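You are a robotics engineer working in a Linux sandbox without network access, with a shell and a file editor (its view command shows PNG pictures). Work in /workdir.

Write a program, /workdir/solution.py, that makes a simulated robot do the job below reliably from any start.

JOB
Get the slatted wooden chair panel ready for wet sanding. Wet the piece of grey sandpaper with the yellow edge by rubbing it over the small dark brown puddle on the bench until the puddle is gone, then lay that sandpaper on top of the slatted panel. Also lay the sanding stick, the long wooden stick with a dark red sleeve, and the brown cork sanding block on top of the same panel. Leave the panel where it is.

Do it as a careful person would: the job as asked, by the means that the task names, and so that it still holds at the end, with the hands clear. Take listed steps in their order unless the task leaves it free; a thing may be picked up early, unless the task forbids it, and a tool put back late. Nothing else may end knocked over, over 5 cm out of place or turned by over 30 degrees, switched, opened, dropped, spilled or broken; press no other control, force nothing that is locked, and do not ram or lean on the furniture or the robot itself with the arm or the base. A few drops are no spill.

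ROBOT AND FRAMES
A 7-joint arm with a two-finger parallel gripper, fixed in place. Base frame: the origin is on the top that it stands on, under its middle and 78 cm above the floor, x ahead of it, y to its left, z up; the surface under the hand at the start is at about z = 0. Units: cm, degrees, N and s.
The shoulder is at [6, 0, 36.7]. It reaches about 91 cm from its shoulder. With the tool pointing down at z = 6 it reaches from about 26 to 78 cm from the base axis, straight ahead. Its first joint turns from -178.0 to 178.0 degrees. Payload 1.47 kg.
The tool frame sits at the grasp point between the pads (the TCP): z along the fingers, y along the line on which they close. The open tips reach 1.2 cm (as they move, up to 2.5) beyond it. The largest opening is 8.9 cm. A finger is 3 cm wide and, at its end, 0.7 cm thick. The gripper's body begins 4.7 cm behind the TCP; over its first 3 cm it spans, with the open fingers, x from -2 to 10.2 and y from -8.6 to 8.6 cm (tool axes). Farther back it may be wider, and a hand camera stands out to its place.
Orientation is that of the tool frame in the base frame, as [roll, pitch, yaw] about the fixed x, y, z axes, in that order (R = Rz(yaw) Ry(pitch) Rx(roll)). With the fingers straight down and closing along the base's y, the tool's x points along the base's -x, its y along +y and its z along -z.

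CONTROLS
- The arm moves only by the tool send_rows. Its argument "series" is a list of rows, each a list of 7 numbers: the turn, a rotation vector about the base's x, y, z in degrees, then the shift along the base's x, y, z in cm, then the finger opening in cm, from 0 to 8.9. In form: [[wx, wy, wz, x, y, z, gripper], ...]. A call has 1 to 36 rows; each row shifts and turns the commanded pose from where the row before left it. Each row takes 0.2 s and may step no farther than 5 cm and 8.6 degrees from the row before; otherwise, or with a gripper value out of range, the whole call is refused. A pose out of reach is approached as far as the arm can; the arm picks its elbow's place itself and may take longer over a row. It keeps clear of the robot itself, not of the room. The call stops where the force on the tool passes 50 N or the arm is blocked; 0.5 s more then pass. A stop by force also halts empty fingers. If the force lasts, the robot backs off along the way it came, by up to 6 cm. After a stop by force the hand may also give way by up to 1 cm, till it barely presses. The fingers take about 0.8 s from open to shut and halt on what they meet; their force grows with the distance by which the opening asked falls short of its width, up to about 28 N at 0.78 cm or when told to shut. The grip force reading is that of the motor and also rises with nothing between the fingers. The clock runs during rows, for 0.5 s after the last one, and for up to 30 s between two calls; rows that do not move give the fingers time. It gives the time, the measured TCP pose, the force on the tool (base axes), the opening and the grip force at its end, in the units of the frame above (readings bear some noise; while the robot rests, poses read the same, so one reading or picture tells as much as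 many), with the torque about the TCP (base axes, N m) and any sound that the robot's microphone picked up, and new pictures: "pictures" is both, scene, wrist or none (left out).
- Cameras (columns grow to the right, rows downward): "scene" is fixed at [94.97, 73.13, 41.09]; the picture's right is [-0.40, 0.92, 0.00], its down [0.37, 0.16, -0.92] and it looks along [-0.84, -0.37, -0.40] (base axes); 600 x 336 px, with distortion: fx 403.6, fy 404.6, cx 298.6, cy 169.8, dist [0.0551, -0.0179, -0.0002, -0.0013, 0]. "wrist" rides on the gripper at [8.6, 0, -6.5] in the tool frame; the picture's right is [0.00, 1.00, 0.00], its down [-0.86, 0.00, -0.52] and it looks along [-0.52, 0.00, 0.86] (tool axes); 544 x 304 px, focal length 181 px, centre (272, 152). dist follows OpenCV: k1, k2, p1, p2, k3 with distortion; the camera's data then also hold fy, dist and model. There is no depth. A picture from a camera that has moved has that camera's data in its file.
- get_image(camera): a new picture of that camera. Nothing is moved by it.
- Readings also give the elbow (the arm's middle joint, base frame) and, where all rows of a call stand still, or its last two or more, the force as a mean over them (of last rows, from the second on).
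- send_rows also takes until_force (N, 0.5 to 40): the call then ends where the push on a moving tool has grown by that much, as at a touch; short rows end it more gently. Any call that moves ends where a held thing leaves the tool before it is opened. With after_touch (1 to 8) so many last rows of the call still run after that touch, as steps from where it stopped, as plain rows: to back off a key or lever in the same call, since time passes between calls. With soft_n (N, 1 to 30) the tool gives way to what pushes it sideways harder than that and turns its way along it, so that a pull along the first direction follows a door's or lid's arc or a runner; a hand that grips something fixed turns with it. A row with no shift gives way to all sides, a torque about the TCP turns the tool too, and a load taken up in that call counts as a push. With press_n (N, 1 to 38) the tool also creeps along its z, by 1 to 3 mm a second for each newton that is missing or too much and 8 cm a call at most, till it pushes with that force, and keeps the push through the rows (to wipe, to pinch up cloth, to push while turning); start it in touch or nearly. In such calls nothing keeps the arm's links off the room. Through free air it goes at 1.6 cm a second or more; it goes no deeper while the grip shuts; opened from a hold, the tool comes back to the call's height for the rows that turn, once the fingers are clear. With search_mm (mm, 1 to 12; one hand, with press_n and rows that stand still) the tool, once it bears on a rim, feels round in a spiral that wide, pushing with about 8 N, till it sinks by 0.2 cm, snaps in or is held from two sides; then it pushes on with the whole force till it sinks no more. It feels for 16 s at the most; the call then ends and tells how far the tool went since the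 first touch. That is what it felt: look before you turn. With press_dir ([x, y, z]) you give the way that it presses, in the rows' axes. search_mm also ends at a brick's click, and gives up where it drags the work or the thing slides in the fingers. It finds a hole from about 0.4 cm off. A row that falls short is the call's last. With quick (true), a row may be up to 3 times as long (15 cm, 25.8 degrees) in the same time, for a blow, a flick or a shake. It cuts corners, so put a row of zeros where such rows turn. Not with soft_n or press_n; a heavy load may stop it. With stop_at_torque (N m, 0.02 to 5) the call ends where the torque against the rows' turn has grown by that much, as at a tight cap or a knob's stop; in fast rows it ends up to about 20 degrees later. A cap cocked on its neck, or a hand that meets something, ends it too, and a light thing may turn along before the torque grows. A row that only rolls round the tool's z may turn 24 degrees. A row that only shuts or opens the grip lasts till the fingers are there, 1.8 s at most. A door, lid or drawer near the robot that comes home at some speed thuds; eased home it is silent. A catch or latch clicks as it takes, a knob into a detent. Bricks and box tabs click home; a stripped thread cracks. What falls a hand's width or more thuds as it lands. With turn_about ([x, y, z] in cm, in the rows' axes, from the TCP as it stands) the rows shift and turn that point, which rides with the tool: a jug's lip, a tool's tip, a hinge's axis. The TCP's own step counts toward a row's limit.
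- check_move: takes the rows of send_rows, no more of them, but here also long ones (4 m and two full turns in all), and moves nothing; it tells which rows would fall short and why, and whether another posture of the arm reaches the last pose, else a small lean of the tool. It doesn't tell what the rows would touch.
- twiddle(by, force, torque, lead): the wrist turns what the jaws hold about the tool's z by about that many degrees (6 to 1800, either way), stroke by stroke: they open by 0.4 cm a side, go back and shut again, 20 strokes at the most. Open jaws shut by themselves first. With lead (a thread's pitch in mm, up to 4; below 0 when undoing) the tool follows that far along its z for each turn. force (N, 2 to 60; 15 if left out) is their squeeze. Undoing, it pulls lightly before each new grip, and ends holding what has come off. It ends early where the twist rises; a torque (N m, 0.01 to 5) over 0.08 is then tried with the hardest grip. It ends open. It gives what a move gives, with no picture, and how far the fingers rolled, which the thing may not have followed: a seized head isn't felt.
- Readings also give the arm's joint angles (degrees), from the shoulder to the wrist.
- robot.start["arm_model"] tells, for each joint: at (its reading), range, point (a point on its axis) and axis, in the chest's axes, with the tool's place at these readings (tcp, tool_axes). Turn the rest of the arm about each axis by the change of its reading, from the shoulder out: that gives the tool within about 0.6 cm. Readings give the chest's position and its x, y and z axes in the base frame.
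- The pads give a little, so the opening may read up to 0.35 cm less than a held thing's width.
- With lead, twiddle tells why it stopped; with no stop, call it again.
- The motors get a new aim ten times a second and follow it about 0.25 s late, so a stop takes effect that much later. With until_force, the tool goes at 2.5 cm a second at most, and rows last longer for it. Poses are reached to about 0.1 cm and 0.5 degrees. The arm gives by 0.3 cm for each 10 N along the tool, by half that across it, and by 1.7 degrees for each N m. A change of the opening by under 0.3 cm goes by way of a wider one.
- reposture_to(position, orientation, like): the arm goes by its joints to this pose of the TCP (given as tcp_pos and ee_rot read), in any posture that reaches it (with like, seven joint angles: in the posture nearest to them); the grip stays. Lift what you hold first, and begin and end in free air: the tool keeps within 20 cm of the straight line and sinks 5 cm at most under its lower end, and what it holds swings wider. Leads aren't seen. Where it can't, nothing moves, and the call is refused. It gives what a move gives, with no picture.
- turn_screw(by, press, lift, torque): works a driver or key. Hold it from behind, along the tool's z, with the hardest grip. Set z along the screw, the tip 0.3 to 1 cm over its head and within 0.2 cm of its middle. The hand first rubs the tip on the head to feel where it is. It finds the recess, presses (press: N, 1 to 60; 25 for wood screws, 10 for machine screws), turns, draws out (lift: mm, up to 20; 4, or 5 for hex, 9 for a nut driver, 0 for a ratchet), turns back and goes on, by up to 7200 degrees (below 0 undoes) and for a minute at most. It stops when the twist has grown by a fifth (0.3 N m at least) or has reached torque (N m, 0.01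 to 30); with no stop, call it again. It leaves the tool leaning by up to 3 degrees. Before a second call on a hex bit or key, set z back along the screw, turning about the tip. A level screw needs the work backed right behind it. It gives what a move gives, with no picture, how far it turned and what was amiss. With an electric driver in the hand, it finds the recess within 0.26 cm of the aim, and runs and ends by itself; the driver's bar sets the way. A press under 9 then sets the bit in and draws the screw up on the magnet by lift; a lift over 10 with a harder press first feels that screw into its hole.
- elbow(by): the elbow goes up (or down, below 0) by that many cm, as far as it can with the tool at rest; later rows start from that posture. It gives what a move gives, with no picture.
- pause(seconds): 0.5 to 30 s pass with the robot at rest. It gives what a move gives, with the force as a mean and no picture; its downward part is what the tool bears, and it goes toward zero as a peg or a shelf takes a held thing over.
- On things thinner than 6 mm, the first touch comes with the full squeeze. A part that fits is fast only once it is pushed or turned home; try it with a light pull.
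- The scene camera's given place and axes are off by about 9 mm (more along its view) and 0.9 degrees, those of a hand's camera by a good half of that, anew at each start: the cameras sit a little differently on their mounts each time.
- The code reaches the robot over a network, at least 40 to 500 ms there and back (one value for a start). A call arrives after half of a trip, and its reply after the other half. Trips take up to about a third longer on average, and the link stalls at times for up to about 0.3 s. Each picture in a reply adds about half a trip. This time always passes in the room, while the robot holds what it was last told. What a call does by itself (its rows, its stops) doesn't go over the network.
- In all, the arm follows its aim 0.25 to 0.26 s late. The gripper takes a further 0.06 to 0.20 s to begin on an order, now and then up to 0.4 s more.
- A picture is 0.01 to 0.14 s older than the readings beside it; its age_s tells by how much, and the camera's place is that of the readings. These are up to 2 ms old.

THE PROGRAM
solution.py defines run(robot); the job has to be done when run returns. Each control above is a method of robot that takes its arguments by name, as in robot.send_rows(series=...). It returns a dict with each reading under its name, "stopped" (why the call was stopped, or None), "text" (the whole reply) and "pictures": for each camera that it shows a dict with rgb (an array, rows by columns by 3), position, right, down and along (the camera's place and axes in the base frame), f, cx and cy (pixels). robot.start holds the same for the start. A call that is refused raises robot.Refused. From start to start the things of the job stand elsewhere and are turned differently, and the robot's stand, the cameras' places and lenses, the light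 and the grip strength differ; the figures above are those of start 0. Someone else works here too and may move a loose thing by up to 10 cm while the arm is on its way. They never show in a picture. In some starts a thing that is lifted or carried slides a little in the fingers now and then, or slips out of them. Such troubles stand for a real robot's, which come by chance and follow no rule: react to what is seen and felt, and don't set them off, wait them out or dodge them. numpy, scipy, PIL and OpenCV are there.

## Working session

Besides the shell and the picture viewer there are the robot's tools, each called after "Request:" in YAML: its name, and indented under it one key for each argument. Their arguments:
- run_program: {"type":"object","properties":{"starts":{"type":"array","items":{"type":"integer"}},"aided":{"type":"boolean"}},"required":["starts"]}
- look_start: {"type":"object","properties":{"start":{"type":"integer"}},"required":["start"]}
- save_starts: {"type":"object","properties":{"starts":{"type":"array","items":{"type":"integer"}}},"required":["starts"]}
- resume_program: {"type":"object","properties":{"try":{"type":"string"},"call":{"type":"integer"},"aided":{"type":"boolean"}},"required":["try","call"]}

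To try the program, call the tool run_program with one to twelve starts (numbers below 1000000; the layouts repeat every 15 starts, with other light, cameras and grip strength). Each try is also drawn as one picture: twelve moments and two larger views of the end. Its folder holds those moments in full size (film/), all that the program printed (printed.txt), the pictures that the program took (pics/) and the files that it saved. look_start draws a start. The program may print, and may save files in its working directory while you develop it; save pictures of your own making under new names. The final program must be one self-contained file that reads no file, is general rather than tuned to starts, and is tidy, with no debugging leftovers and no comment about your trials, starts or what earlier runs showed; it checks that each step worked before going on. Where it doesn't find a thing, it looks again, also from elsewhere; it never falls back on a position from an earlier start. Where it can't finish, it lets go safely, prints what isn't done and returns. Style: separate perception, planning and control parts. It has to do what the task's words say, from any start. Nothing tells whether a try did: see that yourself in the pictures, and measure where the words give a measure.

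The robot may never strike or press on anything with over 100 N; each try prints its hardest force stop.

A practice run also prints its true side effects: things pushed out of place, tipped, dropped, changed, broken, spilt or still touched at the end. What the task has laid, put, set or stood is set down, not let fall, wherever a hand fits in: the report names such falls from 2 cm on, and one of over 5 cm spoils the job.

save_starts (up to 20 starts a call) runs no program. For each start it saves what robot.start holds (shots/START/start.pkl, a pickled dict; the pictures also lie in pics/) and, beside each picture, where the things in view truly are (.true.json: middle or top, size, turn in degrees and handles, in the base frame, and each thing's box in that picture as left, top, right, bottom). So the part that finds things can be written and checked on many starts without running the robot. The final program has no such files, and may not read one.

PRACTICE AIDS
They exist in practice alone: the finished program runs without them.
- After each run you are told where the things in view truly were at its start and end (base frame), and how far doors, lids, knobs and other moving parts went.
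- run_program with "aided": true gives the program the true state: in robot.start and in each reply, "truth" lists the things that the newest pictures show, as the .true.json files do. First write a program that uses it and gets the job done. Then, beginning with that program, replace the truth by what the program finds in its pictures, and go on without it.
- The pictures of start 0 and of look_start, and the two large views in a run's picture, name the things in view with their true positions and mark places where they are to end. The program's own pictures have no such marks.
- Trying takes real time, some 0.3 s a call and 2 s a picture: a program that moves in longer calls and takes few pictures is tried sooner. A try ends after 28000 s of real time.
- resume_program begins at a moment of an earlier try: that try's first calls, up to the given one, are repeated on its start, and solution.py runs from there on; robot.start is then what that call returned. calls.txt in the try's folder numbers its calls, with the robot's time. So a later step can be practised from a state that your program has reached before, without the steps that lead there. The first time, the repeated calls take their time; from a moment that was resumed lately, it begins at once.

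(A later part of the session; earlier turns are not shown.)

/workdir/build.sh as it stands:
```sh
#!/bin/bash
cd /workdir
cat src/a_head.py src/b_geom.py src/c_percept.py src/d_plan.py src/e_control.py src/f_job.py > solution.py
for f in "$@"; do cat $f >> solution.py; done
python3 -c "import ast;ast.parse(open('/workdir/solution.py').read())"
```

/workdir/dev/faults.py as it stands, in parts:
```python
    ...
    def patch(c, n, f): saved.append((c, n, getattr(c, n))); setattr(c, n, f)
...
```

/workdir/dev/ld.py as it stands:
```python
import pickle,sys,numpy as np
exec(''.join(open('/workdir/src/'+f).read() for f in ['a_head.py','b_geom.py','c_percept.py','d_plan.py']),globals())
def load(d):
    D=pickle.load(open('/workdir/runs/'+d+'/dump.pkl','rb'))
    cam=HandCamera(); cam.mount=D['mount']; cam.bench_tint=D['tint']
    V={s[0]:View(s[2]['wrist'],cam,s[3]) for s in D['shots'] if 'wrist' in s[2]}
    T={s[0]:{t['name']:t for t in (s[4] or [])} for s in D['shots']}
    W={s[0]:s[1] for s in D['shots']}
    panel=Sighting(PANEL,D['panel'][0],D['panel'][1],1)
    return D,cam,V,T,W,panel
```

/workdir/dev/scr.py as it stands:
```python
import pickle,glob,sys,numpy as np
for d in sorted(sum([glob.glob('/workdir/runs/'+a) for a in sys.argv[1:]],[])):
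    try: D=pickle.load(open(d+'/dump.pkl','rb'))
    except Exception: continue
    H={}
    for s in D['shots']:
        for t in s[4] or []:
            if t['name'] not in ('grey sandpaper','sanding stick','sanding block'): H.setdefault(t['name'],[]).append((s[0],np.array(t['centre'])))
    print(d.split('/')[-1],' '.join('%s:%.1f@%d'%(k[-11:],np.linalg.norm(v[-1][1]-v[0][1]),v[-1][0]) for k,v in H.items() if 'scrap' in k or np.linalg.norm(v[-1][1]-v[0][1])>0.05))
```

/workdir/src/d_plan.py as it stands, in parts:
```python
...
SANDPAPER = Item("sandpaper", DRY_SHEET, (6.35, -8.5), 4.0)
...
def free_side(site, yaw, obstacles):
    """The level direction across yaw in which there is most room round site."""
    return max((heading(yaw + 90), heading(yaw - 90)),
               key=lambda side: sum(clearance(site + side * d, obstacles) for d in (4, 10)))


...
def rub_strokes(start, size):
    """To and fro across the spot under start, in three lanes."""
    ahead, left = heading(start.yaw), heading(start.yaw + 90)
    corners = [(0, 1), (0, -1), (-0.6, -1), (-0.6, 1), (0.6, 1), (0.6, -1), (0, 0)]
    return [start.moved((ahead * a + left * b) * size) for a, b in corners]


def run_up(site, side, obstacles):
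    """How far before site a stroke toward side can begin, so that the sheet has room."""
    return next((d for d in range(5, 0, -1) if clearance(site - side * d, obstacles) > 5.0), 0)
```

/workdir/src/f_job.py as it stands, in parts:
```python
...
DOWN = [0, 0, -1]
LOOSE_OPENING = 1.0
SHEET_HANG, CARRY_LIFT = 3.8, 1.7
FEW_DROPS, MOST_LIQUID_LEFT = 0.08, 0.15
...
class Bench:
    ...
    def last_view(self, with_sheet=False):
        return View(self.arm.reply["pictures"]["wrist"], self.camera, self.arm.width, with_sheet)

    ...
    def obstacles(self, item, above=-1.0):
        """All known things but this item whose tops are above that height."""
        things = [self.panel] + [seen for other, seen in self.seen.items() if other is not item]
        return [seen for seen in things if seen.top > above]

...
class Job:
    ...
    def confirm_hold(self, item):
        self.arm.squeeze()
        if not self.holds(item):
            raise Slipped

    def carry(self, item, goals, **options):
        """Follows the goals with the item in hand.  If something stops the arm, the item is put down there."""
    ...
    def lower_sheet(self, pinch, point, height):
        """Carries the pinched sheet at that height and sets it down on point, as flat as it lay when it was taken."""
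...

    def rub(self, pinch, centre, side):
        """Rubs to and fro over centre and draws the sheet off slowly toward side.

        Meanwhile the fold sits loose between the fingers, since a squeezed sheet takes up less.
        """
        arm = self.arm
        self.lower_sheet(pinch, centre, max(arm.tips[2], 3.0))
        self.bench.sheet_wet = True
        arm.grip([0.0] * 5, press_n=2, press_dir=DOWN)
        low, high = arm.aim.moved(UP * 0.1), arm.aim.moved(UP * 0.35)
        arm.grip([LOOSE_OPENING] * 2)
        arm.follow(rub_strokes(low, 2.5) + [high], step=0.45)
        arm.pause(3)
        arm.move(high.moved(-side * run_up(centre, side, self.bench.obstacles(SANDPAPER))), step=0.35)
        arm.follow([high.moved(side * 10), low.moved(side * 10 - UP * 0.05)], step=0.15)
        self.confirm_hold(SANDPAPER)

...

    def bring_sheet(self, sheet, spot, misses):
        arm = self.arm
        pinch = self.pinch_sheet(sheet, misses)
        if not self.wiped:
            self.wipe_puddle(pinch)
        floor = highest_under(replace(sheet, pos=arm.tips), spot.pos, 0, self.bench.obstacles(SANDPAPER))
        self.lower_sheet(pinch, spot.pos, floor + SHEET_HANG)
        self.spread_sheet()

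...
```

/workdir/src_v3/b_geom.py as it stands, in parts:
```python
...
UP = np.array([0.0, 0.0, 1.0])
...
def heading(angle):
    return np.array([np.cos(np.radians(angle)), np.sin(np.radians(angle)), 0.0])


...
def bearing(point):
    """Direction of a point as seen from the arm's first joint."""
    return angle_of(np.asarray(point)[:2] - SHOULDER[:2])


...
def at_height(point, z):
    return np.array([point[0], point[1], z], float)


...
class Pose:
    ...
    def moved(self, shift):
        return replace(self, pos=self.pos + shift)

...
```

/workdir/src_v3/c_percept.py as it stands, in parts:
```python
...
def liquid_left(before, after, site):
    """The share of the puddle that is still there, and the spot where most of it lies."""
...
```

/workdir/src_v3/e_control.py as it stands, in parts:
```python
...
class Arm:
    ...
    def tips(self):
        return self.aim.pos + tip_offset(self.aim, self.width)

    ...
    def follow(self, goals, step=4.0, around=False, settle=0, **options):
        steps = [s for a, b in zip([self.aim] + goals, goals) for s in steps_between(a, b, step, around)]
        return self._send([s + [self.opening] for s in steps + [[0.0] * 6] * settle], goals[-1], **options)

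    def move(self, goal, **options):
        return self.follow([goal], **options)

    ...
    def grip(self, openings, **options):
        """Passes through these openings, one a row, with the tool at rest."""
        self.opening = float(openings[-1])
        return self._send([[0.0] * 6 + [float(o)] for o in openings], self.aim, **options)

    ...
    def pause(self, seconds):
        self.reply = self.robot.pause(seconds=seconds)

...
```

Request:
run_program:
  starts: [60,61,62,63,64,65,66,67,68,69,70,71]
  aided: true

```text
start 60: the program ran to its end; ended at 248 s after 108 calls; force stops 0; side effects: none; picture: runs/040_start60/film.png
truly, at the start (base frame, cm): grey sandpaper middle [49.0, 63.6, 0.2], its own corners [[51.4, 70.0, 0.4], [44.2, 67.3, 0.2], [46.9, 57.9, 1.1], [54.2, 59.6, 0.0]], 100% lying open; slatted chair panel middle [10.0, 45.8, 1.4], turned 92.0 degrees; sanding stick middle [35.3, 51.8, 1.4], turned -82.0 degrees; sanding block middle [39.9, 16.6, 1.5], turned -8.0 degrees
truly, at the end (base frame, cm): grey sandpaper middle [1.1, 53.2, 3.3], its own corners [[-1.0, 59.5, 3.8], [-4.1, 52.5, 2.7], [2.8, 47.4, 3.4], [6.8, 53.8, 3.0]], 94% lying open; slatted chair panel middle [10.0, 45.8, 1.4], turned 92.0 degrees; sanding stick middle [12.3, 46.3, 4.1], turned -88.0 degrees; sanding block middle [20.6, 39.7, 4.2], turned 92.0 degrees
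Done.
left0.005 bring_tool:Missed@77

start 61: the program ran to its end; ended at 257 s after 103 calls; force stops 0; side effects: none; picture: runs/040_start61/film.png
truly, at the start (base frame, cm): grey sandpaper middle [49.0, 63.6, 0.2], its own corners [[51.4, 70.0, 0.4], [44.2, 67.3, 0.2], [46.9, 57.9, 1.1], [54.2, 59.6, 0.0]], 100% lying open; slatted chair panel middle [10.0, 45.8, 1.4], turned 92.0 degrees; sanding stick middle [36.2, 50.7, 1.4], turned -80.0 degrees; sanding block middle [39.0, 19.6, 1.5], turned -146.0 degrees
truly, at the end (base frame, cm): grey sandpaper middle [1.4, 53.2, 3.3], its own corners [[-1.0, 59.4, 3.8], [-3.8, 52.3, 2.7], [3.3, 47.4, 3.5], [7.0, 53.9, 3.1]], 94% lying open; slatted chair panel middle [10.0, 45.8, 1.4], turned 92.0 degrees; sanding stick middle [12.5, 46.2, 4.1], turned -88.0 degrees; sanding block middle [20.6, 40.0, 4.2], turned -88.0 degrees
Done.
left0.009 bring_tool:Missed@72

start 62: the program ran to its end; ended at 221 s after 93 calls; force stops 0; side effects: none; picture: runs/040_start62/film.png
truly, at the start (base frame, cm): grey sandpaper middle [54.0, 63.6, 0.2], its own corners [[56.4, 70.0, 0.4], [49.2, 67.4, 0.2], [51.9, 57.9, 1.1], [59.2, 59.6, 0.0]], 100% lying open; slatted chair panel middle [15.0, 45.8, 1.4], turned 92.0 degrees; sanding stick middle [37.9, 56.2, 1.4], turned 87.0 degrees; sanding block middle [41.8, 24.1, 1.5], turned 117.0 degrees
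truly, at the end (base frame, cm): grey sandpaper middle [6.0, 53.1, 3.3], its own corners [[3.3, 59.0, 4.5], [0.9, 51.9, 3.0], [7.8, 47.6, 4.3], [11.8, 53.3, 3.1]], 93% lying open; slatted chair panel middle [15.0, 45.8, 1.4], turned 92.0 degrees; sanding stick middle [17.1, 45.3, 4.1], turned 92.0 degrees; sanding block middle [25.5, 40.0, 4.2], turned 92.0 degrees
Done.
left0.022

start 63: the program ran to its end; ended at 224 s after 93 calls; force stops 0; side effects: none; picture: runs/040_start63/film.png
truly, at the start (base frame, cm): grey sandpaper middle [54.0, 63.6, 0.2], its own corners [[56.4, 70.0, 0.4], [49.2, 67.3, 0.2], [51.9, 57.9, 1.1], [59.2, 59.6, 0.0]], 100% lying open; slatted chair panel middle [15.0, 45.8, 1.4], turned 92.0 degrees; sanding stick middle [40.5, 48.0, 1.4], turned 93.0 degrees; sanding block middle [42.4, 16.9, 1.5], turned -100.0 degrees; crumpled sandpaper scrap middle [71.6, 40.9, 0.4], its own corners [[72.4, 42.3, 0.1], [70.0, 41.5, 0.0], [70.7, 39.3, 0.0], [73.0, 40.5, 0.1]], 100% lying open; crumpled paper scrap middle [74.4, 45.5, 0.6], its own corners [[74.1, 48.9, 0.3], [70.9, 46.7, 0.4], [74.8, 42.0, 0.0], [78.3, 44.9, 0.1]], 100% lying open
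truly, at the end (base frame, cm): grey sandpaper middle [6.1, 53.2, 3.3], its own corners [[4.1, 59.5, 3.9], [0.9, 52.6, 2.7], [7.6, 47.4, 3.5], [11.8, 53.5, 3.0]], 92% lying open; slatted chair panel middle [15.0, 45.8, 1.4], turned 92.0 degrees; sanding stick middle [16.9, 45.1, 4.1], turned 92.0 degrees; sanding block middle [25.4, 39.8, 4.2], turned -88.0 degrees
Done.
left0.009

start 64: the program ran to its end; ended at 245 s after 96 calls; force stops 0; side effects: none; picture: runs/040_start64/film.png
truly, at the start (base frame, cm): grey sandpaper middle [59.0, 63.6, 0.2], its own corners [[61.4, 70.0, 0.4], [54.2, 67.3, 0.2], [56.9, 57.9, 1.1], [64.2, 59.6, 0.0]], 100% lying open; slatted chair panel middle [20.0, 45.8, 1.4], turned 92.0 degrees; sanding stick middle [46.2, 50.7, 1.4], turned -80.0 degrees; sanding block middle [49.0, 23.3, 1.5], turned -46.0 degrees
truly, at the end (base frame, cm): grey sandpaper middle [10.8, 53.2, 3.3], its own corners [[8.4, 59.5, 3.8], [5.4, 52.4, 2.9], [12.1, 47.5, 3.1], [16.9, 53.5, 3.1]], 98% lying open; slatted chair panel middle [20.0, 45.8, 1.4], turned 92.0 degrees; sanding stick middle [22.1, 46.2, 4.1], turned -88.0 degrees; sanding block middle [30.4, 39.9, 4.2], turned 92.0 degrees
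Done.
left0.012

start 65: the program ran to its end; ended at 237 s after 94 calls; force stops 0; side effects: none; picture: runs/040_start65/film.png
truly, at the start (base frame, cm): grey sandpaper middle [59.0, 63.6, 0.2], its own corners [[61.4, 70.0, 0.4], [54.2, 67.3, 0.2], [56.9, 57.9, 1.1], [64.2, 59.6, 0.0]], 100% lying open; slatted chair panel middle [20.0, 45.8, 1.4], turned 92.0 degrees; sanding stick middle [48.5, 53.3, 1.4], turned 101.0 degrees; sanding block middle [52.9, 24.0, 1.5], turned 154.0 degrees
truly, at the end (base frame, cm): grey sandpaper middle [10.4, 53.2, 3.3], its own corners [[8.9, 59.6, 3.8], [5.2, 52.9, 2.7], [11.6, 47.4, 3.1], [16.3, 53.4, 3.1]], 96% lying open; slatted chair panel middle [20.0, 45.8, 1.4], turned 92.0 degrees; sanding stick middle [22.1, 45.2, 4.1], turned 92.0 degrees; sanding block middle [30.2, 40.2, 4.2], turned -88.0 degrees
Done.
left0.004

start 66: the program ran to its end; ended at 224 s after 94 calls; force stops 0; side effects: none; picture: runs/040_start66/film.png
truly, at the start (base frame, cm): grey sandpaper middle [54.0, 63.6, 0.2], its own corners [[56.4, 70.0, 0.4], [49.2, 67.3, 0.2], [51.9, 57.9, 1.1], [59.2, 59.6, 0.0]], 100% lying open; slatted chair panel middle [15.0, 45.8, 1.4], turned 92.0 degrees; sanding stick middle [41.0, 48.1, 1.4], turned 100.0 degrees; sanding block middle [40.3, 21.0, 1.5], turned -122.0 degrees; glossy amber crest board middle [-28.8, 59.6, 4.1], turned 109.0 degrees
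truly, at the end (base frame, cm): grey sandpaper middle [5.7, 53.2, 3.3], its own corners [[3.4, 59.3, 4.2], [0.7, 52.2, 2.7], [7.3, 47.5, 3.1], [11.5, 53.9, 3.0]], 93% lying open; slatted chair panel middle [15.0, 45.8, 1.4], turned 92.0 degrees; sanding stick middle [16.9, 45.2, 4.1], turned 92.0 degrees; sanding block middle [25.2, 40.0, 4.2], turned -88.0 degrees
Done.
left0.031

start 67: the program ran to its end; ended at 225 s after 93 calls; force stops 0; side effects: none; picture: runs/040_start67/film.png
truly, at the start (base frame, cm): grey sandpaper middle [49.0, 63.6, 0.2], its own corners [[51.4, 70.0, 0.4], [44.2, 67.3, 0.2], [46.9, 57.9, 1.1], [54.2, 59.6, 0.0]], 100% lying open; slatted chair panel middle [10.0, 45.8, 1.4], turned 92.0 degrees; sanding stick middle [33.6, 50.9, 1.4], turned -85.0 degrees; sanding block middle [42.7, 24.6, 1.5], turned 69.0 degrees; crumpled sandpaper scrap middle [66.6, 40.9, 0.4], its own corners [[67.4, 42.3, 0.1], [65.0, 41.5, 0.0], [65.7, 39.3, 0.0], [68.0, 40.5, 0.1]], 100% lying open
truly, at the end (base frame, cm): grey sandpaper middle [2.0, 53.4, 3.3], its own corners [[-0.3, 59.6, 4.0], [-3.2, 52.6, 2.7], [3.9, 47.6, 3.6], [7.7, 54.0, 3.2]], 94% lying open; slatted chair panel middle [10.0, 45.8, 1.4], turned 92.0 degrees; sanding stick middle [12.3, 46.3, 4.1], turned -88.0 degrees; sanding block middle [20.6, 39.9, 4.2], turned 92.0 degrees
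Done.
left0.009

start 68: the program ran to its end; ended at 243 s after 93 calls; force stops 0; side effects: none; picture: runs/040_start68/film.png
truly, at the start (base frame, cm): grey sandpaper middle [62.0, 28.0, 0.2], its own corners [[68.2, 30.9, 0.4], [61.2, 34.1, 0.2], [56.4, 25.5, 1.1], [62.8, 21.5, 0.0]], 100% lying open; slatted chair panel middle [21.7, 43.0, 1.4], turned 47.0 degrees; sanding stick middle [48.5, 28.5, 1.4], turned 51.0 degrees; sanding block middle [24.5, 8.0, 1.5], turned -94.0 degrees
truly, at the end (base frame, cm): grey sandpaper middle [21.2, 54.4, 3.5], its own corners [[23.2, 60.7, 4.7], [16.8, 57.1, 2.7], [19.3, 48.7, 4.2], [25.9, 51.7, 2.7]], 84% lying open; slatted chair panel middle [21.7, 43.0, 1.4], turned 47.0 degrees; sanding stick middle [23.0, 41.0, 4.1], turned 47.0 degrees; sanding block middle [25.3, 31.5, 4.2], turned -132.0 degrees
Done.
left0.023

start 69: the program ran to its end; ended at 228 s after 93 calls; force stops 0; side effects: none; picture: runs/040_start69/film.png
truly, at the start (base frame, cm): grey sandpaper middle [54.0, 63.6, 0.2], its own corners [[56.4, 70.0, 0.4], [49.2, 67.3, 0.2], [51.9, 57.9, 1.1], [59.2, 59.6, 0.0]], 100% lying open; slatted chair panel middle [15.0, 45.8, 1.4], turned 92.0 degrees; sanding stick middle [41.2, 50.7, 1.4], turned -80.0 degrees; sanding block middle [38.8, 19.3, 1.5], turned 96.0 degrees; glossy amber crest board middle [-28.8, 59.6, 4.1], turned 109.0 degrees
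truly, at the end (base frame, cm): grey sandpaper middle [7.5, 53.8, 3.4], its own corners [[5.4, 59.9, 4.8], [2.3, 53.2, 2.7], [9.3, 48.1, 3.0], [13.2, 54.7, 2.7]], 94% lying open; slatted chair panel middle [15.0, 45.8, 1.4], turned 92.0 degrees; sanding stick middle [16.8, 46.0, 4.1], turned -88.0 degrees; sanding block middle [25.8, 40.0, 4.2], turned 92.0 degrees
Done.
left0.031

start 70: the program ran to its end; ended at 225 s after 94 calls; force stops 0; side effects: none; picture: runs/040_start70/film.png
truly, at the start (base frame, cm): grey sandpaper middle [49.0, 63.6, 0.2], its own corners [[51.4, 70.0, 0.4], [44.2, 67.3, 0.2], [46.9, 57.9, 1.1], [54.2, 59.6, 0.0]], 100% lying open; slatted chair panel middle [10.0, 45.8, 1.4], turned 92.0 degrees; sanding stick middle [32.0, 47.1, 1.4], turned -92.0 degrees; sanding block middle [43.1, 20.0, 1.5], turned -119.0 degrees; crumpled sandpaper scrap middle [66.6, 40.9, 0.4], its own corners [[67.4, 42.3, 0.1], [65.0, 41.5, 0.0], [65.7, 39.3, 0.0], [68.0, 40.5, 0.1]], 100% lying open; crumpled paper scrap middle [69.4, 45.5, 0.6], its own corners [[69.1, 48.9, 0.3], [65.9, 46.7, 0.4], [69.8, 42.0, 0.0], [73.3, 44.9, 0.1]], 100% lying open
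truly, at the end (base frame, cm): grey sandpaper middle [1.8, 53.4, 3.4], its own corners [[-0.8, 59.5, 4.3], [-3.3, 52.4, 2.7], [3.9, 47.8, 3.7], [7.5, 54.3, 3.5]], 92% lying open; slatted chair panel middle [10.0, 45.8, 1.4], turned 92.0 degrees; sanding stick middle [12.2, 46.3, 4.1], turned -88.0 degrees; sanding block middle [20.4, 39.8, 4.2], turned -88.0 degrees
Done.
left0.030

start 71: the program ran to its end; ended at 251 s after 102 calls; force stops 0; side effects: none; picture: runs/040_start71/film.png
truly, at the start (base frame, cm): grey sandpaper middle [49.0, 63.6, 0.2], its own corners [[51.4, 70.0, 0.4], [44.2, 67.3, 0.2], [46.9, 57.9, 1.1], [54.2, 59.6, 0.0]], 100% lying open; slatted chair panel middle [10.0, 45.8, 1.4], turned 92.0 degrees; sanding stick middle [34.7, 51.6, 1.4], turned 90.0 degrees; sanding block middle [41.2, 25.5, 1.5], turned -149.0 degrees; crumpled sandpaper scrap middle [66.6, 40.9, 0.4], its own corners [[67.4, 42.3, 0.1], [65.0, 41.5, 0.0], [65.7, 39.3, 0.0], [68.0, 40.5, 0.1]], 100% lying open; crumpled paper scrap middle [69.4, 45.5, 0.6], its own corners [[69.1, 48.9, 0.3], [65.9, 46.7, 0.4], [69.8, 42.0, 0.0], [73.3, 44.9, 0.1]], 100% lying open
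truly, at the end (base frame, cm): grey sandpaper middle [1.9, 53.2, 3.2], its own corners [[-0.5, 59.5, 3.7], [-3.4, 52.4, 2.7], [3.9, 47.5, 3.4], [7.7, 53.9, 3.2]], 98% lying open; slatted chair panel middle [10.0, 45.8, 1.4], turned 92.0 degrees; sanding stick middle [12.1, 45.4, 4.1], turned 92.0 degrees; sanding block middle [20.3, 40.0, 4.2], turned -88.0 degrees
Done.
left0.006 bring_tool:Missed@71
```

Request:
run_program:
  starts: [75,76,77,78,79,80,81,82,83,87,88,89]
  aided: true

```text
start 75: the program ran to its end; ended at 239 s after 96 calls; force stops 0; side effects: none; picture: runs/041_start75/film.png
truly, at the start (base frame, cm): grey sandpaper middle [49.0, 63.6, 0.2], its own corners [[51.4, 70.0, 0.4], [44.2, 67.3, 0.2], [46.9, 57.9, 1.1], [54.2, 59.6, 0.0]], 100% lying open; slatted chair panel middle [10.0, 45.8, 1.4], turned 92.0 degrees; sanding stick middle [35.3, 51.8, 1.4], turned -82.0 degrees; sanding block middle [39.9, 16.6, 1.5], turned -8.0 degrees; crumpled sandpaper scrap middle [66.6, 40.9, 0.4], its own corners [[67.4, 42.3, 0.1], [65.0, 41.5, 0.0], [65.7, 39.3, 0.0], [68.0, 40.5, 0.1]], 100% lying open; crumpled paper scrap middle [69.4, 45.5, 0.6], its own corners [[69.1, 48.9, 0.3], [65.9, 46.7, 0.4], [69.8, 42.0, 0.0], [73.3, 44.9, 0.1]], 100% lying open
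truly, at the end (base frame, cm): grey sandpaper middle [1.7, 53.1, 3.3], its own corners [[-0.8, 59.3, 3.8], [-3.6, 52.2, 2.7], [3.7, 47.4, 3.5], [7.5, 53.7, 3.1]], 95% lying open; slatted chair panel middle [10.0, 45.8, 1.4], turned 92.0 degrees; sanding stick middle [12.1, 46.2, 4.1], turned -88.0 degrees; sanding block middle [20.5, 39.8, 4.2], turned 92.0 degrees
Done.
left0.029

start 76: the program ran to its end; ended at 233 s after 93 calls; force stops 0; side effects: none; picture: runs/041_start76/film.png
truly, at the start (base frame, cm): grey sandpaper middle [49.0, 63.6, 0.2], its own corners [[51.4, 70.0, 0.4], [44.2, 67.3, 0.2], [46.9, 57.9, 1.1], [54.2, 59.6, 0.0]], 100% lying open; slatted chair panel middle [10.0, 45.8, 1.4], turned 92.0 degrees; sanding stick middle [36.2, 50.7, 1.4], turned -80.0 degrees; sanding block middle [39.0, 19.6, 1.5], turned -146.0 degrees
truly, at the end (base frame, cm): grey sandpaper middle [2.2, 53.5, 3.4], its own corners [[0.2, 59.5, 5.1], [-2.9, 52.9, 2.7], [4.3, 47.9, 3.1], [7.7, 54.8, 2.7]], 90% lying open; slatted chair panel middle [10.0, 45.8, 1.4], turned 92.0 degrees; sanding stick middle [12.5, 46.1, 4.1], turned -88.0 degrees; sanding block middle [20.5, 40.3, 4.2], turned -88.0 degrees
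Done.
left0.034

start 77: the program ran to its end; ended at 257 s after 94 calls; force stops 0; side effects: none; picture: runs/041_start77/film.png
truly, at the start (base frame, cm): grey sandpaper middle [54.0, 63.6, 0.2], its own corners [[56.4, 70.0, 0.4], [49.2, 67.4, 0.2], [51.9, 57.9, 1.1], [59.2, 59.6, 0.0]], 100% lying open; slatted chair panel middle [15.0, 45.8, 1.4], turned 92.0 degrees; sanding stick middle [37.9, 56.2, 1.4], turned 87.0 degrees; sanding block middle [41.8, 24.1, 1.5], turned 117.0 degrees
truly, at the end (base frame, cm): grey sandpaper middle [7.2, 53.0, 3.4], its own corners [[5.1, 59.4, 4.0], [2.0, 52.5, 2.7], [8.4, 47.2, 3.5], [12.9, 53.1, 3.3]], 91% lying open; slatted chair panel middle [15.0, 45.8, 1.4], turned 92.0 degrees; sanding stick middle [17.1, 45.2, 4.1], turned 92.0 degrees; sanding block middle [25.4, 39.8, 4.2], turned 92.0 degrees
Done.
left0.033

start 78: the program ran to its end; ended at 242 s after 103 calls; force stops 0; side effects: none; picture: runs/041_start78/film.png
truly, at the start (base frame, cm): grey sandpaper middle [54.0, 63.6, 0.2], its own corners [[56.4, 70.0, 0.4], [49.2, 67.4, 0.2], [51.9, 57.9, 1.1], [59.2, 59.6, 0.0]], 100% lying open; slatted chair panel middle [15.0, 45.8, 1.4], turned 92.0 degrees; sanding stick middle [40.5, 48.0, 1.4], turned 93.0 degrees; sanding block middle [42.4, 16.9, 1.5], turned -100.0 degrees
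truly, at the end (base frame, cm): grey sandpaper middle [6.2, 52.8, 3.2], its own corners [[3.8, 59.0, 3.9], [1.1, 51.9, 2.8], [7.1, 47.1, 3.6], [11.9, 52.6, 3.3]], 92% lying open; slatted chair panel middle [15.0, 45.8, 1.4], turned 92.0 degrees; sanding stick middle [17.2, 45.1, 4.1], turned 92.0 degrees; sanding block middle [25.2, 39.7, 4.2], turned -88.0 degrees
Done.
left0.048 bring_tool:Missed@72

start 79: the program ran to its end; ended at 227 s after 94 calls; force stops 0; side effects: none; picture: runs/041_start79/film.png
truly, at the start (base frame, cm): grey sandpaper middle [59.0, 63.6, 0.2], its own corners [[61.4, 70.0, 0.4], [54.2, 67.3, 0.2], [56.9, 57.9, 1.1], [64.2, 59.6, 0.0]], 100% lying open; slatted chair panel middle [20.0, 45.8, 1.4], turned 92.0 degrees; sanding stick middle [46.2, 50.7, 1.4], turned -80.0 degrees; sanding block middle [49.0, 23.3, 1.5], turned -46.0 degrees
truly, at the end (base frame, cm): grey sandpaper middle [11.7, 52.8, 3.3], its own corners [[8.8, 58.9, 3.3], [6.5, 51.5, 3.0], [13.3, 47.2, 3.3], [17.5, 53.4, 4.2]], 96% lying open; slatted chair panel middle [20.0, 45.8, 1.4], turned 92.0 degrees; sanding stick middle [22.1, 46.3, 4.1], turned -88.0 degrees; sanding block middle [30.6, 40.1, 4.2], turned 92.0 degrees
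Done.
left0.052

start 80: the program ran to its end; ended at 234 s after 93 calls; force stops 0; side effects: none; picture: runs/041_start80/film.png
truly, at the start (base frame, cm): grey sandpaper middle [59.0, 63.6, 0.2], its own corners [[61.4, 70.0, 0.4], [54.2, 67.3, 0.2], [56.9, 57.9, 1.1], [64.2, 59.6, 0.0]], 100% lying open; slatted chair panel middle [20.0, 45.8, 1.4], turned 92.0 degrees; sanding stick middle [48.5, 53.3, 1.4], turned 101.0 degrees; sanding block middle [52.9, 24.0, 1.5], turned 154.0 degrees
truly, at the end (base frame, cm): grey sandpaper middle [11.1, 53.2, 3.3], its own corners [[8.9, 59.5, 3.8], [6.1, 52.5, 2.8], [11.7, 47.5, 3.4], [16.9, 52.8, 2.7]], 92% lying open; slatted chair panel middle [20.0, 45.8, 1.4], turned 92.0 degrees; sanding stick middle [22.3, 45.5, 4.1], turned 92.0 degrees; sanding block middle [30.4, 39.7, 4.2], turned -88.0 degrees
Done.
left0.003

start 81: the program ran to its end; ended at 247 s after 97 calls; force stops 0; side effects: none; picture: runs/041_start81/film.png
truly, at the start (base frame, cm): grey sandpaper middle [54.0, 63.6, 0.2], its own corners [[56.4, 70.0, 0.4], [49.2, 67.4, 0.2], [51.9, 57.9, 1.1], [59.2, 59.6, 0.0]], 100% lying open; slatted chair panel middle [15.0, 45.8, 1.4], turned 92.0 degrees; sanding stick middle [40.9, 48.1, 1.4], turned 100.0 degrees; sanding block middle [40.3, 21.0, 1.5], turned -122.0 degrees; crumpled sandpaper scrap middle [71.5, 41.0, 0.4], its own corners [[72.4, 42.4, 0.1], [70.0, 41.5, 0.0], [70.7, 39.4, 0.0], [73.0, 40.5, 0.1]], 100% lying open
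truly, at the end (base frame, cm): grey sandpaper middle [5.7, 53.2, 3.3], its own corners [[3.4, 59.5, 4.0], [0.4, 52.5, 2.7], [7.5, 47.5, 3.5], [11.6, 53.7, 3.0]], 94% lying open; slatted chair panel middle [15.0, 45.8, 1.4], turned 92.0 degrees; sanding stick middle [17.1, 45.1, 4.1], turned 92.0 degrees; sanding block middle [25.1, 40.0, 4.2], turned -88.0 degrees
Done.
left0.021

start 82: the program ran to its end; ended at 230 s after 102 calls; force stops 0; side effects: none; picture: runs/041_start82/film.png
truly, at the start (base frame, cm): grey sandpaper middle [49.0, 63.6, 0.2], its own corners [[51.4, 70.0, 0.4], [44.2, 67.4, 0.2], [46.9, 57.9, 1.1], [54.2, 59.6, 0.0]], 100% lying open; slatted chair panel middle [10.0, 45.8, 1.4], turned 92.0 degrees; sanding stick middle [33.6, 50.9, 1.4], turned -84.0 degrees; sanding block middle [42.7, 24.6, 1.5], turned 69.0 degrees; crumpled sandpaper scrap middle [66.5, 41.0, 0.4], its own corners [[67.4, 42.4, 0.1], [65.0, 41.5, 0.0], [65.7, 39.4, 0.0], [68.0, 40.5, 0.1]], 100% lying open
truly, at the end (base frame, cm): grey sandpaper middle [1.3, 53.3, 3.3], its own corners [[-1.1, 59.6, 3.8], [-4.0, 52.5, 2.7], [3.1, 47.6, 3.4], [7.1, 53.9, 3.0]], 94% lying open; slatted chair panel middle [10.0, 45.8, 1.4], turned 92.0 degrees; sanding stick middle [12.3, 46.2, 4.1], turned -88.0 degrees; sanding block middle [20.5, 39.8, 4.2], turned 92.0 degrees
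Done.
left0.038 bring_tool:Missed@71

start 83: the program ran to its end; ended at 224 s after 93 calls; force stops 0; side effects: none; picture: runs/041_start83/film.png
truly, at the start (base frame, cm): grey sandpaper middle [62.0, 28.0, 0.2], its own corners [[68.2, 30.9, 0.4], [61.2, 34.1, 0.2], [56.4, 25.5, 1.1], [62.8, 21.5, 0.0]], 100% lying open; slatted chair panel middle [21.7, 43.0, 1.4], turned 47.0 degrees; sanding stick middle [48.5, 28.5, 1.4], turned 51.0 degrees; sanding block middle [24.5, 8.0, 1.5], turned -94.0 degrees; crumpled sandpaper scrap middle [58.3, -0.4, 0.4], its own corners [[59.9, 0.0, 0.1], [57.7, 1.1, 0.0], [56.6, -0.9, 0.0], [59.1, -1.8, 0.1]], 100% lying open; crumpled paper scrap middle [63.6, 0.9, 0.6], its own corners [[65.8, 3.4, 0.3], [61.9, 4.2, 0.4], [61.4, -2.0, 0.0], [66.0, -2.4, 0.1]], 100% lying open
truly, at the end (base frame, cm): grey sandpaper middle [21.1, 54.5, 3.7], its own corners [[23.0, 60.7, 5.0], [16.9, 56.9, 2.8], [19.4, 48.7, 4.1], [25.7, 52.4, 2.7]], 79% lying open; slatted chair panel middle [21.7, 43.0, 1.4], turned 47.0 degrees; sanding stick middle [22.9, 41.1, 4.1], turned 47.0 degrees; sanding block middle [25.0, 31.5, 4.2], turned -133.0 degrees
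Done.
left0.070

start 87: the program ran to its end; ended at 233 s after 93 calls; force stops 0; side effects: none; picture: runs/041_start87/film.png
truly, at the start (base frame, cm): grey sandpaper middle [54.0, 63.6, 0.2], its own corners [[56.4, 70.0, 0.4], [49.2, 67.3, 0.2], [51.9, 57.9, 1.1], [59.2, 59.6, 0.0]], 100% lying open; slatted chair panel middle [15.0, 45.8, 1.4], turned 92.0 degrees; sanding stick middle [41.2, 50.7, 1.4], turned -80.0 degrees; sanding block middle [46.0, 21.2, 1.5], turned 170.0 degrees
truly, at the end (base frame, cm): grey sandpaper middle [6.7, 53.4, 3.3], its own corners [[4.4, 59.7, 3.8], [1.4, 52.7, 2.7], [8.3, 47.6, 3.5], [12.6, 53.7, 2.7]], 96% lying open; slatted chair panel middle [15.0, 45.8, 1.4], turned 92.0 degrees; sanding stick middle [17.0, 46.2, 4.1], turned -88.0 degrees; sanding block middle [25.2, 39.9, 4.2], turned -88.0 degrees
Done.
left0.006

start 88: the program ran to its end; ended at 233 s after 100 calls; force stops 0; side effects: none; picture: runs/041_start88/film.png
truly, at the start (base frame, cm): grey sandpaper middle [54.0, 63.6, 0.2], its own corners [[56.4, 70.0, 0.4], [49.2, 67.4, 0.2], [51.9, 57.9, 1.1], [59.2, 59.6, 0.0]], 100% lying open; slatted chair panel middle [15.0, 45.8, 1.4], turned 92.0 degrees; sanding stick middle [36.2, 32.8, 1.4], turned -90.0 degrees; sanding block middle [47.7, 20.9, 1.5], turned 37.0 degrees; crumpled sandpaper scrap middle [71.5, 41.0, 0.4], its own corners [[72.4, 42.4, 0.1], [70.0, 41.5, 0.0], [70.7, 39.4, 0.0], [73.0, 40.5, 0.1]], 100% lying open; crumpled paper scrap middle [74.3, 45.6, 0.6], its own corners [[74.1, 48.9, 0.3], [70.8, 46.8, 0.4], [74.8, 42.0, 0.0], [78.3, 45.0, 0.1]], 100% lying open
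truly, at the end (base frame, cm): grey sandpaper middle [6.0, 53.6, 3.3], its own corners [[3.9, 59.8, 4.2], [0.8, 52.9, 2.8], [7.9, 47.8, 3.0], [11.8, 54.4, 3.0]], 96% lying open; slatted chair panel middle [15.0, 45.8, 1.4], turned 92.0 degrees; sanding stick middle [17.3, 46.2, 4.1], turned -88.0 degrees; sanding block middle [25.0, 40.1, 4.2], turned 92.0 degrees
Done.
left0.012 bring_tool:Missed@55

start 89: the program ran to its end; ended at 266 s after 100 calls; force stops 0; side effects: none; picture: runs/041_start89/film.png
truly, at the start (base frame, cm): grey sandpaper middle [54.0, 63.6, 0.2], its own corners [[56.4, 70.0, 0.4], [49.2, 67.4, 0.2], [51.9, 57.9, 1.1], [59.2, 59.6, 0.0]], 100% lying open; slatted chair panel middle [15.0, 45.8, 1.4], turned 92.0 degrees; sanding stick middle [44.7, 54.5, 1.4], turned -87.0 degrees; sanding block middle [43.6, 25.6, 1.5], turned -156.0 degrees
truly, at the end (base frame, cm): grey sandpaper middle [6.6, 53.2, 3.3], its own corners [[4.5, 59.6, 3.9], [1.4, 52.7, 2.7], [8.0, 47.4, 3.5], [12.4, 53.3, 2.7]], 93% lying open; slatted chair panel middle [15.0, 45.8, 1.4], turned 92.0 degrees; sanding stick middle [17.1, 46.1, 4.1], turned -88.0 degrees; sanding block middle [25.4, 39.8, 4.2], turned -88.0 degrees
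Done.
left0.007
```

```bash
cd /workdir; python3 dev/res4.py '040_*' '041_*' | cut -c5- ; python3 dev/scr.py '040_*' '041_*' | grep -v 'scrap:0.0@[0-9]* paper scrap:0.0@[0-9]*$'
```

```text
start60 A | pud 15 A14 16/4.0/0.8
start61 A | pud 14 A11 14/4.8/1.1
start62 A | pud 14 A12 16/5.7/3.1
start63 A | pud 14 A9 12/3.5/0.6
start64 A | pud 14 A10 13/4.8/0.4
start65 A | pud 14 A11 14/4.3/0.2
start66 A | pud 14 A11 16/7.3/3.1
start67 A | pud 13 A8 11/3.9/0.9
start68 A | pud 14 A8 17/10.9/7.4
start69 A | pud 14 A12 17/7.1/3.7
start70 A | pud 13 A5 8/4.6/2.3
start71 A | pud 14 A10 13/4.5/1.4
start75 B | pud 14 A7 11/6.1/3.0
start76 B | pud 14 A13 21/10.9/4.5
start77 B | pud 14 A11 16/7.2/4.0
start78 B | pud 14 A16 25/11.6/4.7
start79 B | pud 14 A18 27/13.3/4.9
start80 B | pud 13 A15 22/9.0/1.8
start81 B | pud 14 A15 21/8.7/1.1
start82 B | pud 14 A11 17/8.8/4.2
start83 B | pud 14 A10 19/11.7/7.2
start87 B | pud 14 A6 7/1.8/0.8
start88 B | pud 14 A8 11/4.8/1.6
start89 B | pud 14 A16 20/6.5/2.7
 [11.2 16.1  6.9  2.7]
 [10.2 13.9  5.5  2.1]  B: [12.2 18.2  8.4  3.4]
```

View /workdir/tmp/a.png

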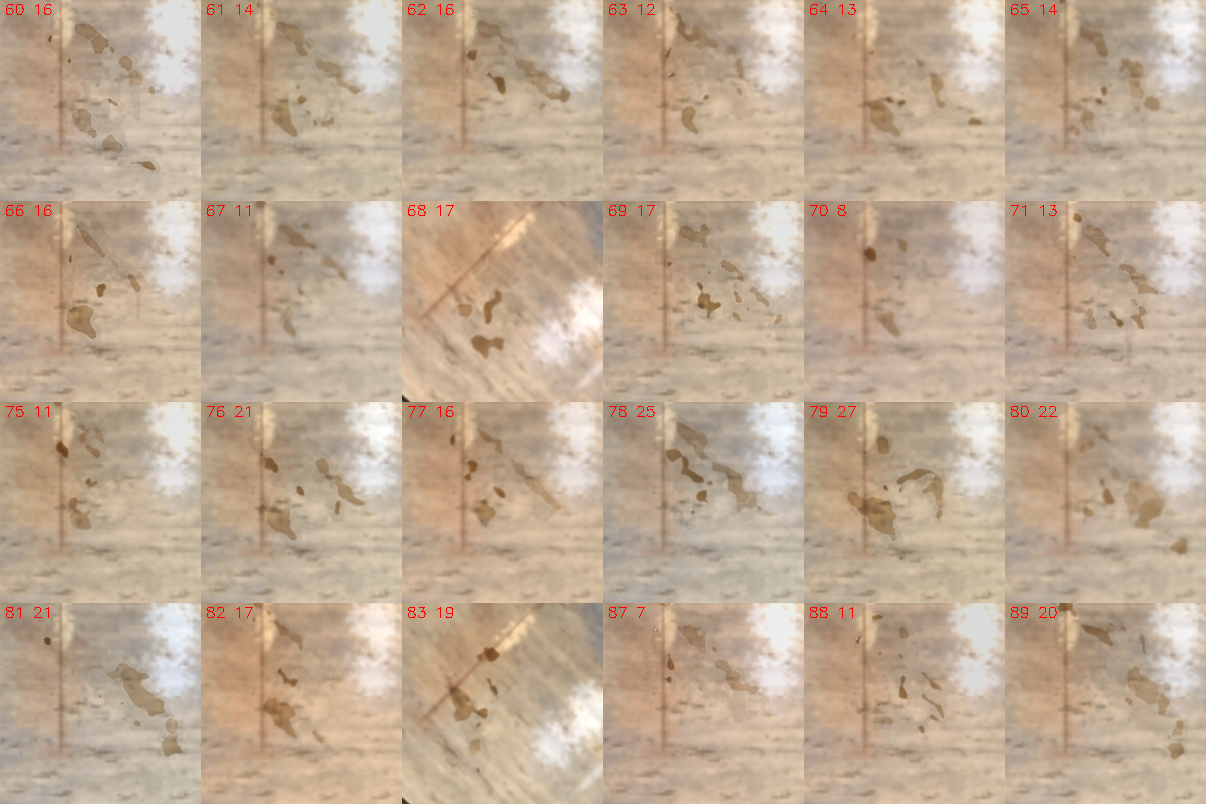

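```bash
cd /workdir; python3 - <<'EOF'
p='src/f_job.py'; s=open(p).read()
a=s.index('    def rub(self, pinch, centre, side):'); b=s.index('    def bring_sheet(')
s=s[:a]+'''    def rub(self, centre, side, end):
        """Rubs the sheet to and fro over centre, first pressing and then lightly, and draws it off slowly to end.

        For the light strokes the fold sits loose between the fingers, since a squeezed sheet takes up less.
        """
        arm = self.arm
        self.carry(SANDPAPER, [arm.aim.moved(side * d) for d in (2.5, -2.5, 0)], step=0.8, press_n=2, press_dir=DOWN)
        light = arm.aim.moved(UP * 0.25)
        arm.grip([LOOSE_OPENING] * 2)
        arm.follow(rub_strokes(light, 2.5), step=0.55)
        arm.pause(3)
        arm.move(light.moved(-side * run_up(centre, side, self.bench.obstacles(SANDPAPER))), step=0.35)
        arm.follow([light.moved(end - centre), light.moved(end - centre - UP * 0.2)], step=0.15)
        self.confirm_hold(SANDPAPER)

    def wipe_puddle(self, pinch):
        """Rubs the puddle and looks at the result, then goes over what is left for as long as that helps."""
        arm, bench = self.arm, self.bench
        site = rest = bench.puddle.pos
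        side = free_side(site, bearing(site), bench.obstacles(SANDPAPER))
        for _ in range(4):
            self.lower_sheet(pinch, rest, max(arm.tips[2], 3.0))
            bench.sheet_wet = True
            self.rub(rest, side, rest + side * (DRAW_LENGTH - max((rest - site) @ side, 0)))
            lifted = arm.aim.moved(UP * 4)
            beside = lifted.moved(at_height(site - arm.tips, 0) + side * (DRAW_LENGTH + 1) - heading(lifted.yaw) * 2)
            self.carry(SANDPAPER, [lifted, beside], step=2.0, settle=1, pictures="wrist")
            before = self.liquid
            self.liquid, rest = liquid_left(bench.bare_view, bench.last_view(with_sheet=True), site)
            if self.liquid < FEW_DROPS or before - 0.01 < self.liquid < MOST_LIQUID_LEFT:
                break
        self.wiped = True

'''+s[b:]
s=s.replace('LOOSE_OPENING = 1.0\n','LOOSE_OPENING, DRAW_LENGTH = 1.0, 10.0\n')
open(p,'w').write(s)
EOF
cat dev/faults.py; grep -n "Missed" runs/04[01]_*/log.txt | head; grep -B8 -A6 "raised Missed" runs/040_start60/log.txt | cut -c1-230
```

```text
_run2 = run
_FAULT = {-8: 'midwipe', -146: 'midwipe', 117: 'edge', -100: 'edge', -46: 'lost', 154: 'onstick', -122: 'onstick', 69: 'blockedge', -94: 'midwipe', 96: 'onstick', -119: 'stop', 170: 'noposture'}
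def run(robot):
    yaw = [t['yaw'] for t in robot.start['truth'] if t['name'] == 'sanding block'][0]
    fault = _FAULT[min(_FAULT, key=lambda k: abs(wrap(k - yaw)))]; print('FAULT', fault)
    todo = [1]; saved = []
    def patch(c, n, f): saved.append((c, n, getattr(c, n))); setattr(c, n, f)
    if fault == 'midwipe':
        old = Job.draw_sheet
        def f(self, start, end):
            if todo:
                todo.pop(); arm = self.arm
                arm.grip([3.0] * 5); arm.move(arm.aim.moved(UP * 4)); arm.grip([0.0] * 3); raise Slipped
            return old(self, start, end)
        patch(Job, 'draw_sheet', f)
    if fault in ('edge', 'blockedge'):
        old = Job.bring_tool
        def f(self, item, seen, spot, misses):
            if todo and item is (SANDING_STICK if fault == 'edge' else SANDING_BLOCK):
                todo.pop(); p = self.bench.panel
                side = np.sign(p.local(seen.pos)[1])
                spot = replace(spot, pos=at_height(p.point(0, side * (PANEL.width / 2 + item.shape.width / 2 + 2.2)), 0))
                arm = self.arm; grasp = self.pick(item, seen, misses); down = plan_set_down(grasp, seen, spot)
                arm.move(grasp.moved(UP * 4)); arm.move(down.moved(UP * 4)); arm.touch_down(4.5, 4)
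                arm.grip([item.shape.width + 1.0] * 3); arm.move(arm.aim.moved(UP * 6))
                arm.travel(down.moved(UP * 6 + heading(p.yaw + 90) * side * (item.shape.width / 2 + 2.5)), 0.0)
                arm.move(arm.aim.moved(-UP * 5.0), step=1)
                arm.move(arm.aim.moved(-heading(p.yaw + 90) * side * 4.5), step=0.3, until_force=4)
                arm.move(arm.aim.moved(heading(p.yaw + 90) * side * 1), step=0.3)
                raise Slipped
            return old(self, item, seen, spot, misses)
        patch(Job, 'bring_tool', f)
    if fault == 'lost':
        old = Bench.survey
        def f(self):
            old(self); self.seen.pop(SANDPAPER); self.seen[SANDING_BLOCK] = replace(self.seen[SANDING_BLOCK], pos=np.array([50., -30, 0]))
        patch(Bench, 'survey', f)
    if fault == 'onstick':
        old = Job.lower_sheet
        def f(self, pinch, point, height):
            if todo and point[2] > 1:
                todo.pop(); arm = self.arm
                goal = self.bench.seen[SANDING_STICK].point(0); goal = goal + heading(bearing(goal)) * 4; yaw = bearing(goal)
                arm.move(tips_at(at_height(goal, height), yaw, heading(yaw) * np.linalg.norm(pinch.lean), 0), step=3)
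                arm.grip([3.0] * 5); arm.grip([0.0] * 3); raise Slipped
            return old(self, pinch, point, height)
        patch(Job, 'lower_sheet', f)
    if fault == 'stop':
        old = Arm.follow
        def f(self, goals, step=4.0, **k):
            if todo and step == 2.5:
                todo.pop(); old(self, [blend(self.aim, goals[-1], 0.3, False)], step); return False
            return old(self, goals, step, **k)
        patch(Arm, 'follow', f)
    if fault == 'noposture':
        patch(Arm, 'reposture', lambda self, goal: self.travel(goal))
    try: _run2(robot)
    finally:
        for c, n, f in saved: setattr(c, n, f)
runs/040_start60/log.txt:110:   # bring_tool raised Missed()
runs/040_start61/log.txt:103:   # bring_tool raised Missed()
runs/040_start71/log.txt:95:   # bring_tool raised Missed()
runs/041_start78/log.txt:101:   # bring_tool raised Missed()
runs/041_start82/log.txt:94:   # bring_tool raised Missed()
runs/041_start88/log.txt:82:   # bring_tool raised Missed()
71 t188.4 bring/bring_tool/pick/travel p[39.79, 16.5, 11.34] F[-0.1, -0.5, -0.2] w7.96 g0.1   
72 t189.2 pick/still_there/look/grip p[39.79, 16.49, 11.36] F[-0.1, -0.2, 0.9] w7.96 g0.0   paper[1.1, 53.2, 3.3] stick[12.3, 46.3, 4.1]y-88 t0 block[39.9, 16.6, 1.5]y-8 t0
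   # still_there True
73 t190.4 bring/bring_tool/pick p[39.65, 16.4, 6.86] F[-0.9, 0.0, 0.9] w7.96 g0.2   
74 t192.8 bring/bring_tool/pick/touch_down p[39.81, 16.43, 2.33] F[-0.4, 0.3, -0.6] w7.96 g0.0   
75 t194.8 bring_tool/pick/squeeze/grip p[39.78, 16.34, 2.44] F[-0.4, -1.3, 4.3] w0.0 g17.2   
76 t196.0 bring_tool/pick/squeeze/grip p[39.78, 16.34, 2.44] F[-1.0, -0.8, 3.7] w0.0 g17.8   
77 t198.2 bring/bring_tool/pick/grip p[39.78, 16.34, 2.44] F[-0.8, -0.4, 0.3] w7.96 g0.0   
   # bring_tool raised Missed()
78 t199.6 bring/locate/look/travel p[39.8, 16.48, 13.04] F[-0.2, 0.3, 0.8] w7.96 g0.0   
79 t201.4 bring/locate/look/travel p[40.59, 16.76, 20.74] F[-0.1, 0.0, -0.2] w8.87 g0.0   
80 t202.2 bring/locate/look/grip p[40.6, 16.76, 20.72] F[-0.3, -0.1, -0.5] w8.84 g0.1   paper[1.1, 53.2, 3.3] stick[12.3, 46.3, 4.1]y-88 t0 block[49.2, 16.5, 1.5]y-7 t0
   # find_loose L11 [49.2 16.5  0. ] y173 s0.97
81 t203.6 bring/locate/look/travel p[45.76, 14.93, 21.08] F[1.0, 0.3, -0.4] w8.9 g0.0   
82 t204.4 bring/locate/look/grip p[45.75, 14.96, 21.1] F[-0.1, -0.5, 0.1] w8.9 g0.1   paper[1.1, 53.2, 3.3] stick[12.3, 46.3, 4.1]y-88 t0 block[49.2, 16.5, 1.5]y-7 t0
```

```bash
cd /workdir; python3 - <<'EOF'
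p='dev/faults.py'; s=open(p).read()
s=s.replace("-146: 'midwipe'","-146: 'halfwipe'").replace("96: 'onstick'","96: 'halfwipe2'").replace("-46: 'lost'","-46: 'halfwipe'")
a=s.index("        old = Job.draw_sheet"); b=s.index("    if fault in ('edge'")
s=s[:a]+'''        old = Job.rub
        def f(self, centre, side, end):
            if todo:
                todo.pop(); arm = self.arm
                arm.follow([arm.aim.moved(side * d) for d in (2.5, -2.5, 3)], step=0.8, press_n=2, press_dir=DOWN)
                arm.grip([3.0] * 5); arm.move(arm.aim.moved(UP * 4)); arm.grip([0.0] * 3); raise Slipped
            return old(self, centre, side, end)
        patch(Job, 'rub', f)
    if fault.startswith('halfwipe'):
        old = Job.lower_sheet
        def f(self, pinch, point, height):
            if todo:
                todo.pop(); point = point + (heading(bearing(point)) * -6.5 if fault == 'halfwipe' else heading(bearing(point)) * 5)
            return old(self, pinch, point, height)
        patch(Job, 'lower_sheet', f)
'''+s[b:]
open(p,'w').write(s)
EOF
./build.sh dev/faults.py dev/hook.py
```

```text
(no output)
```

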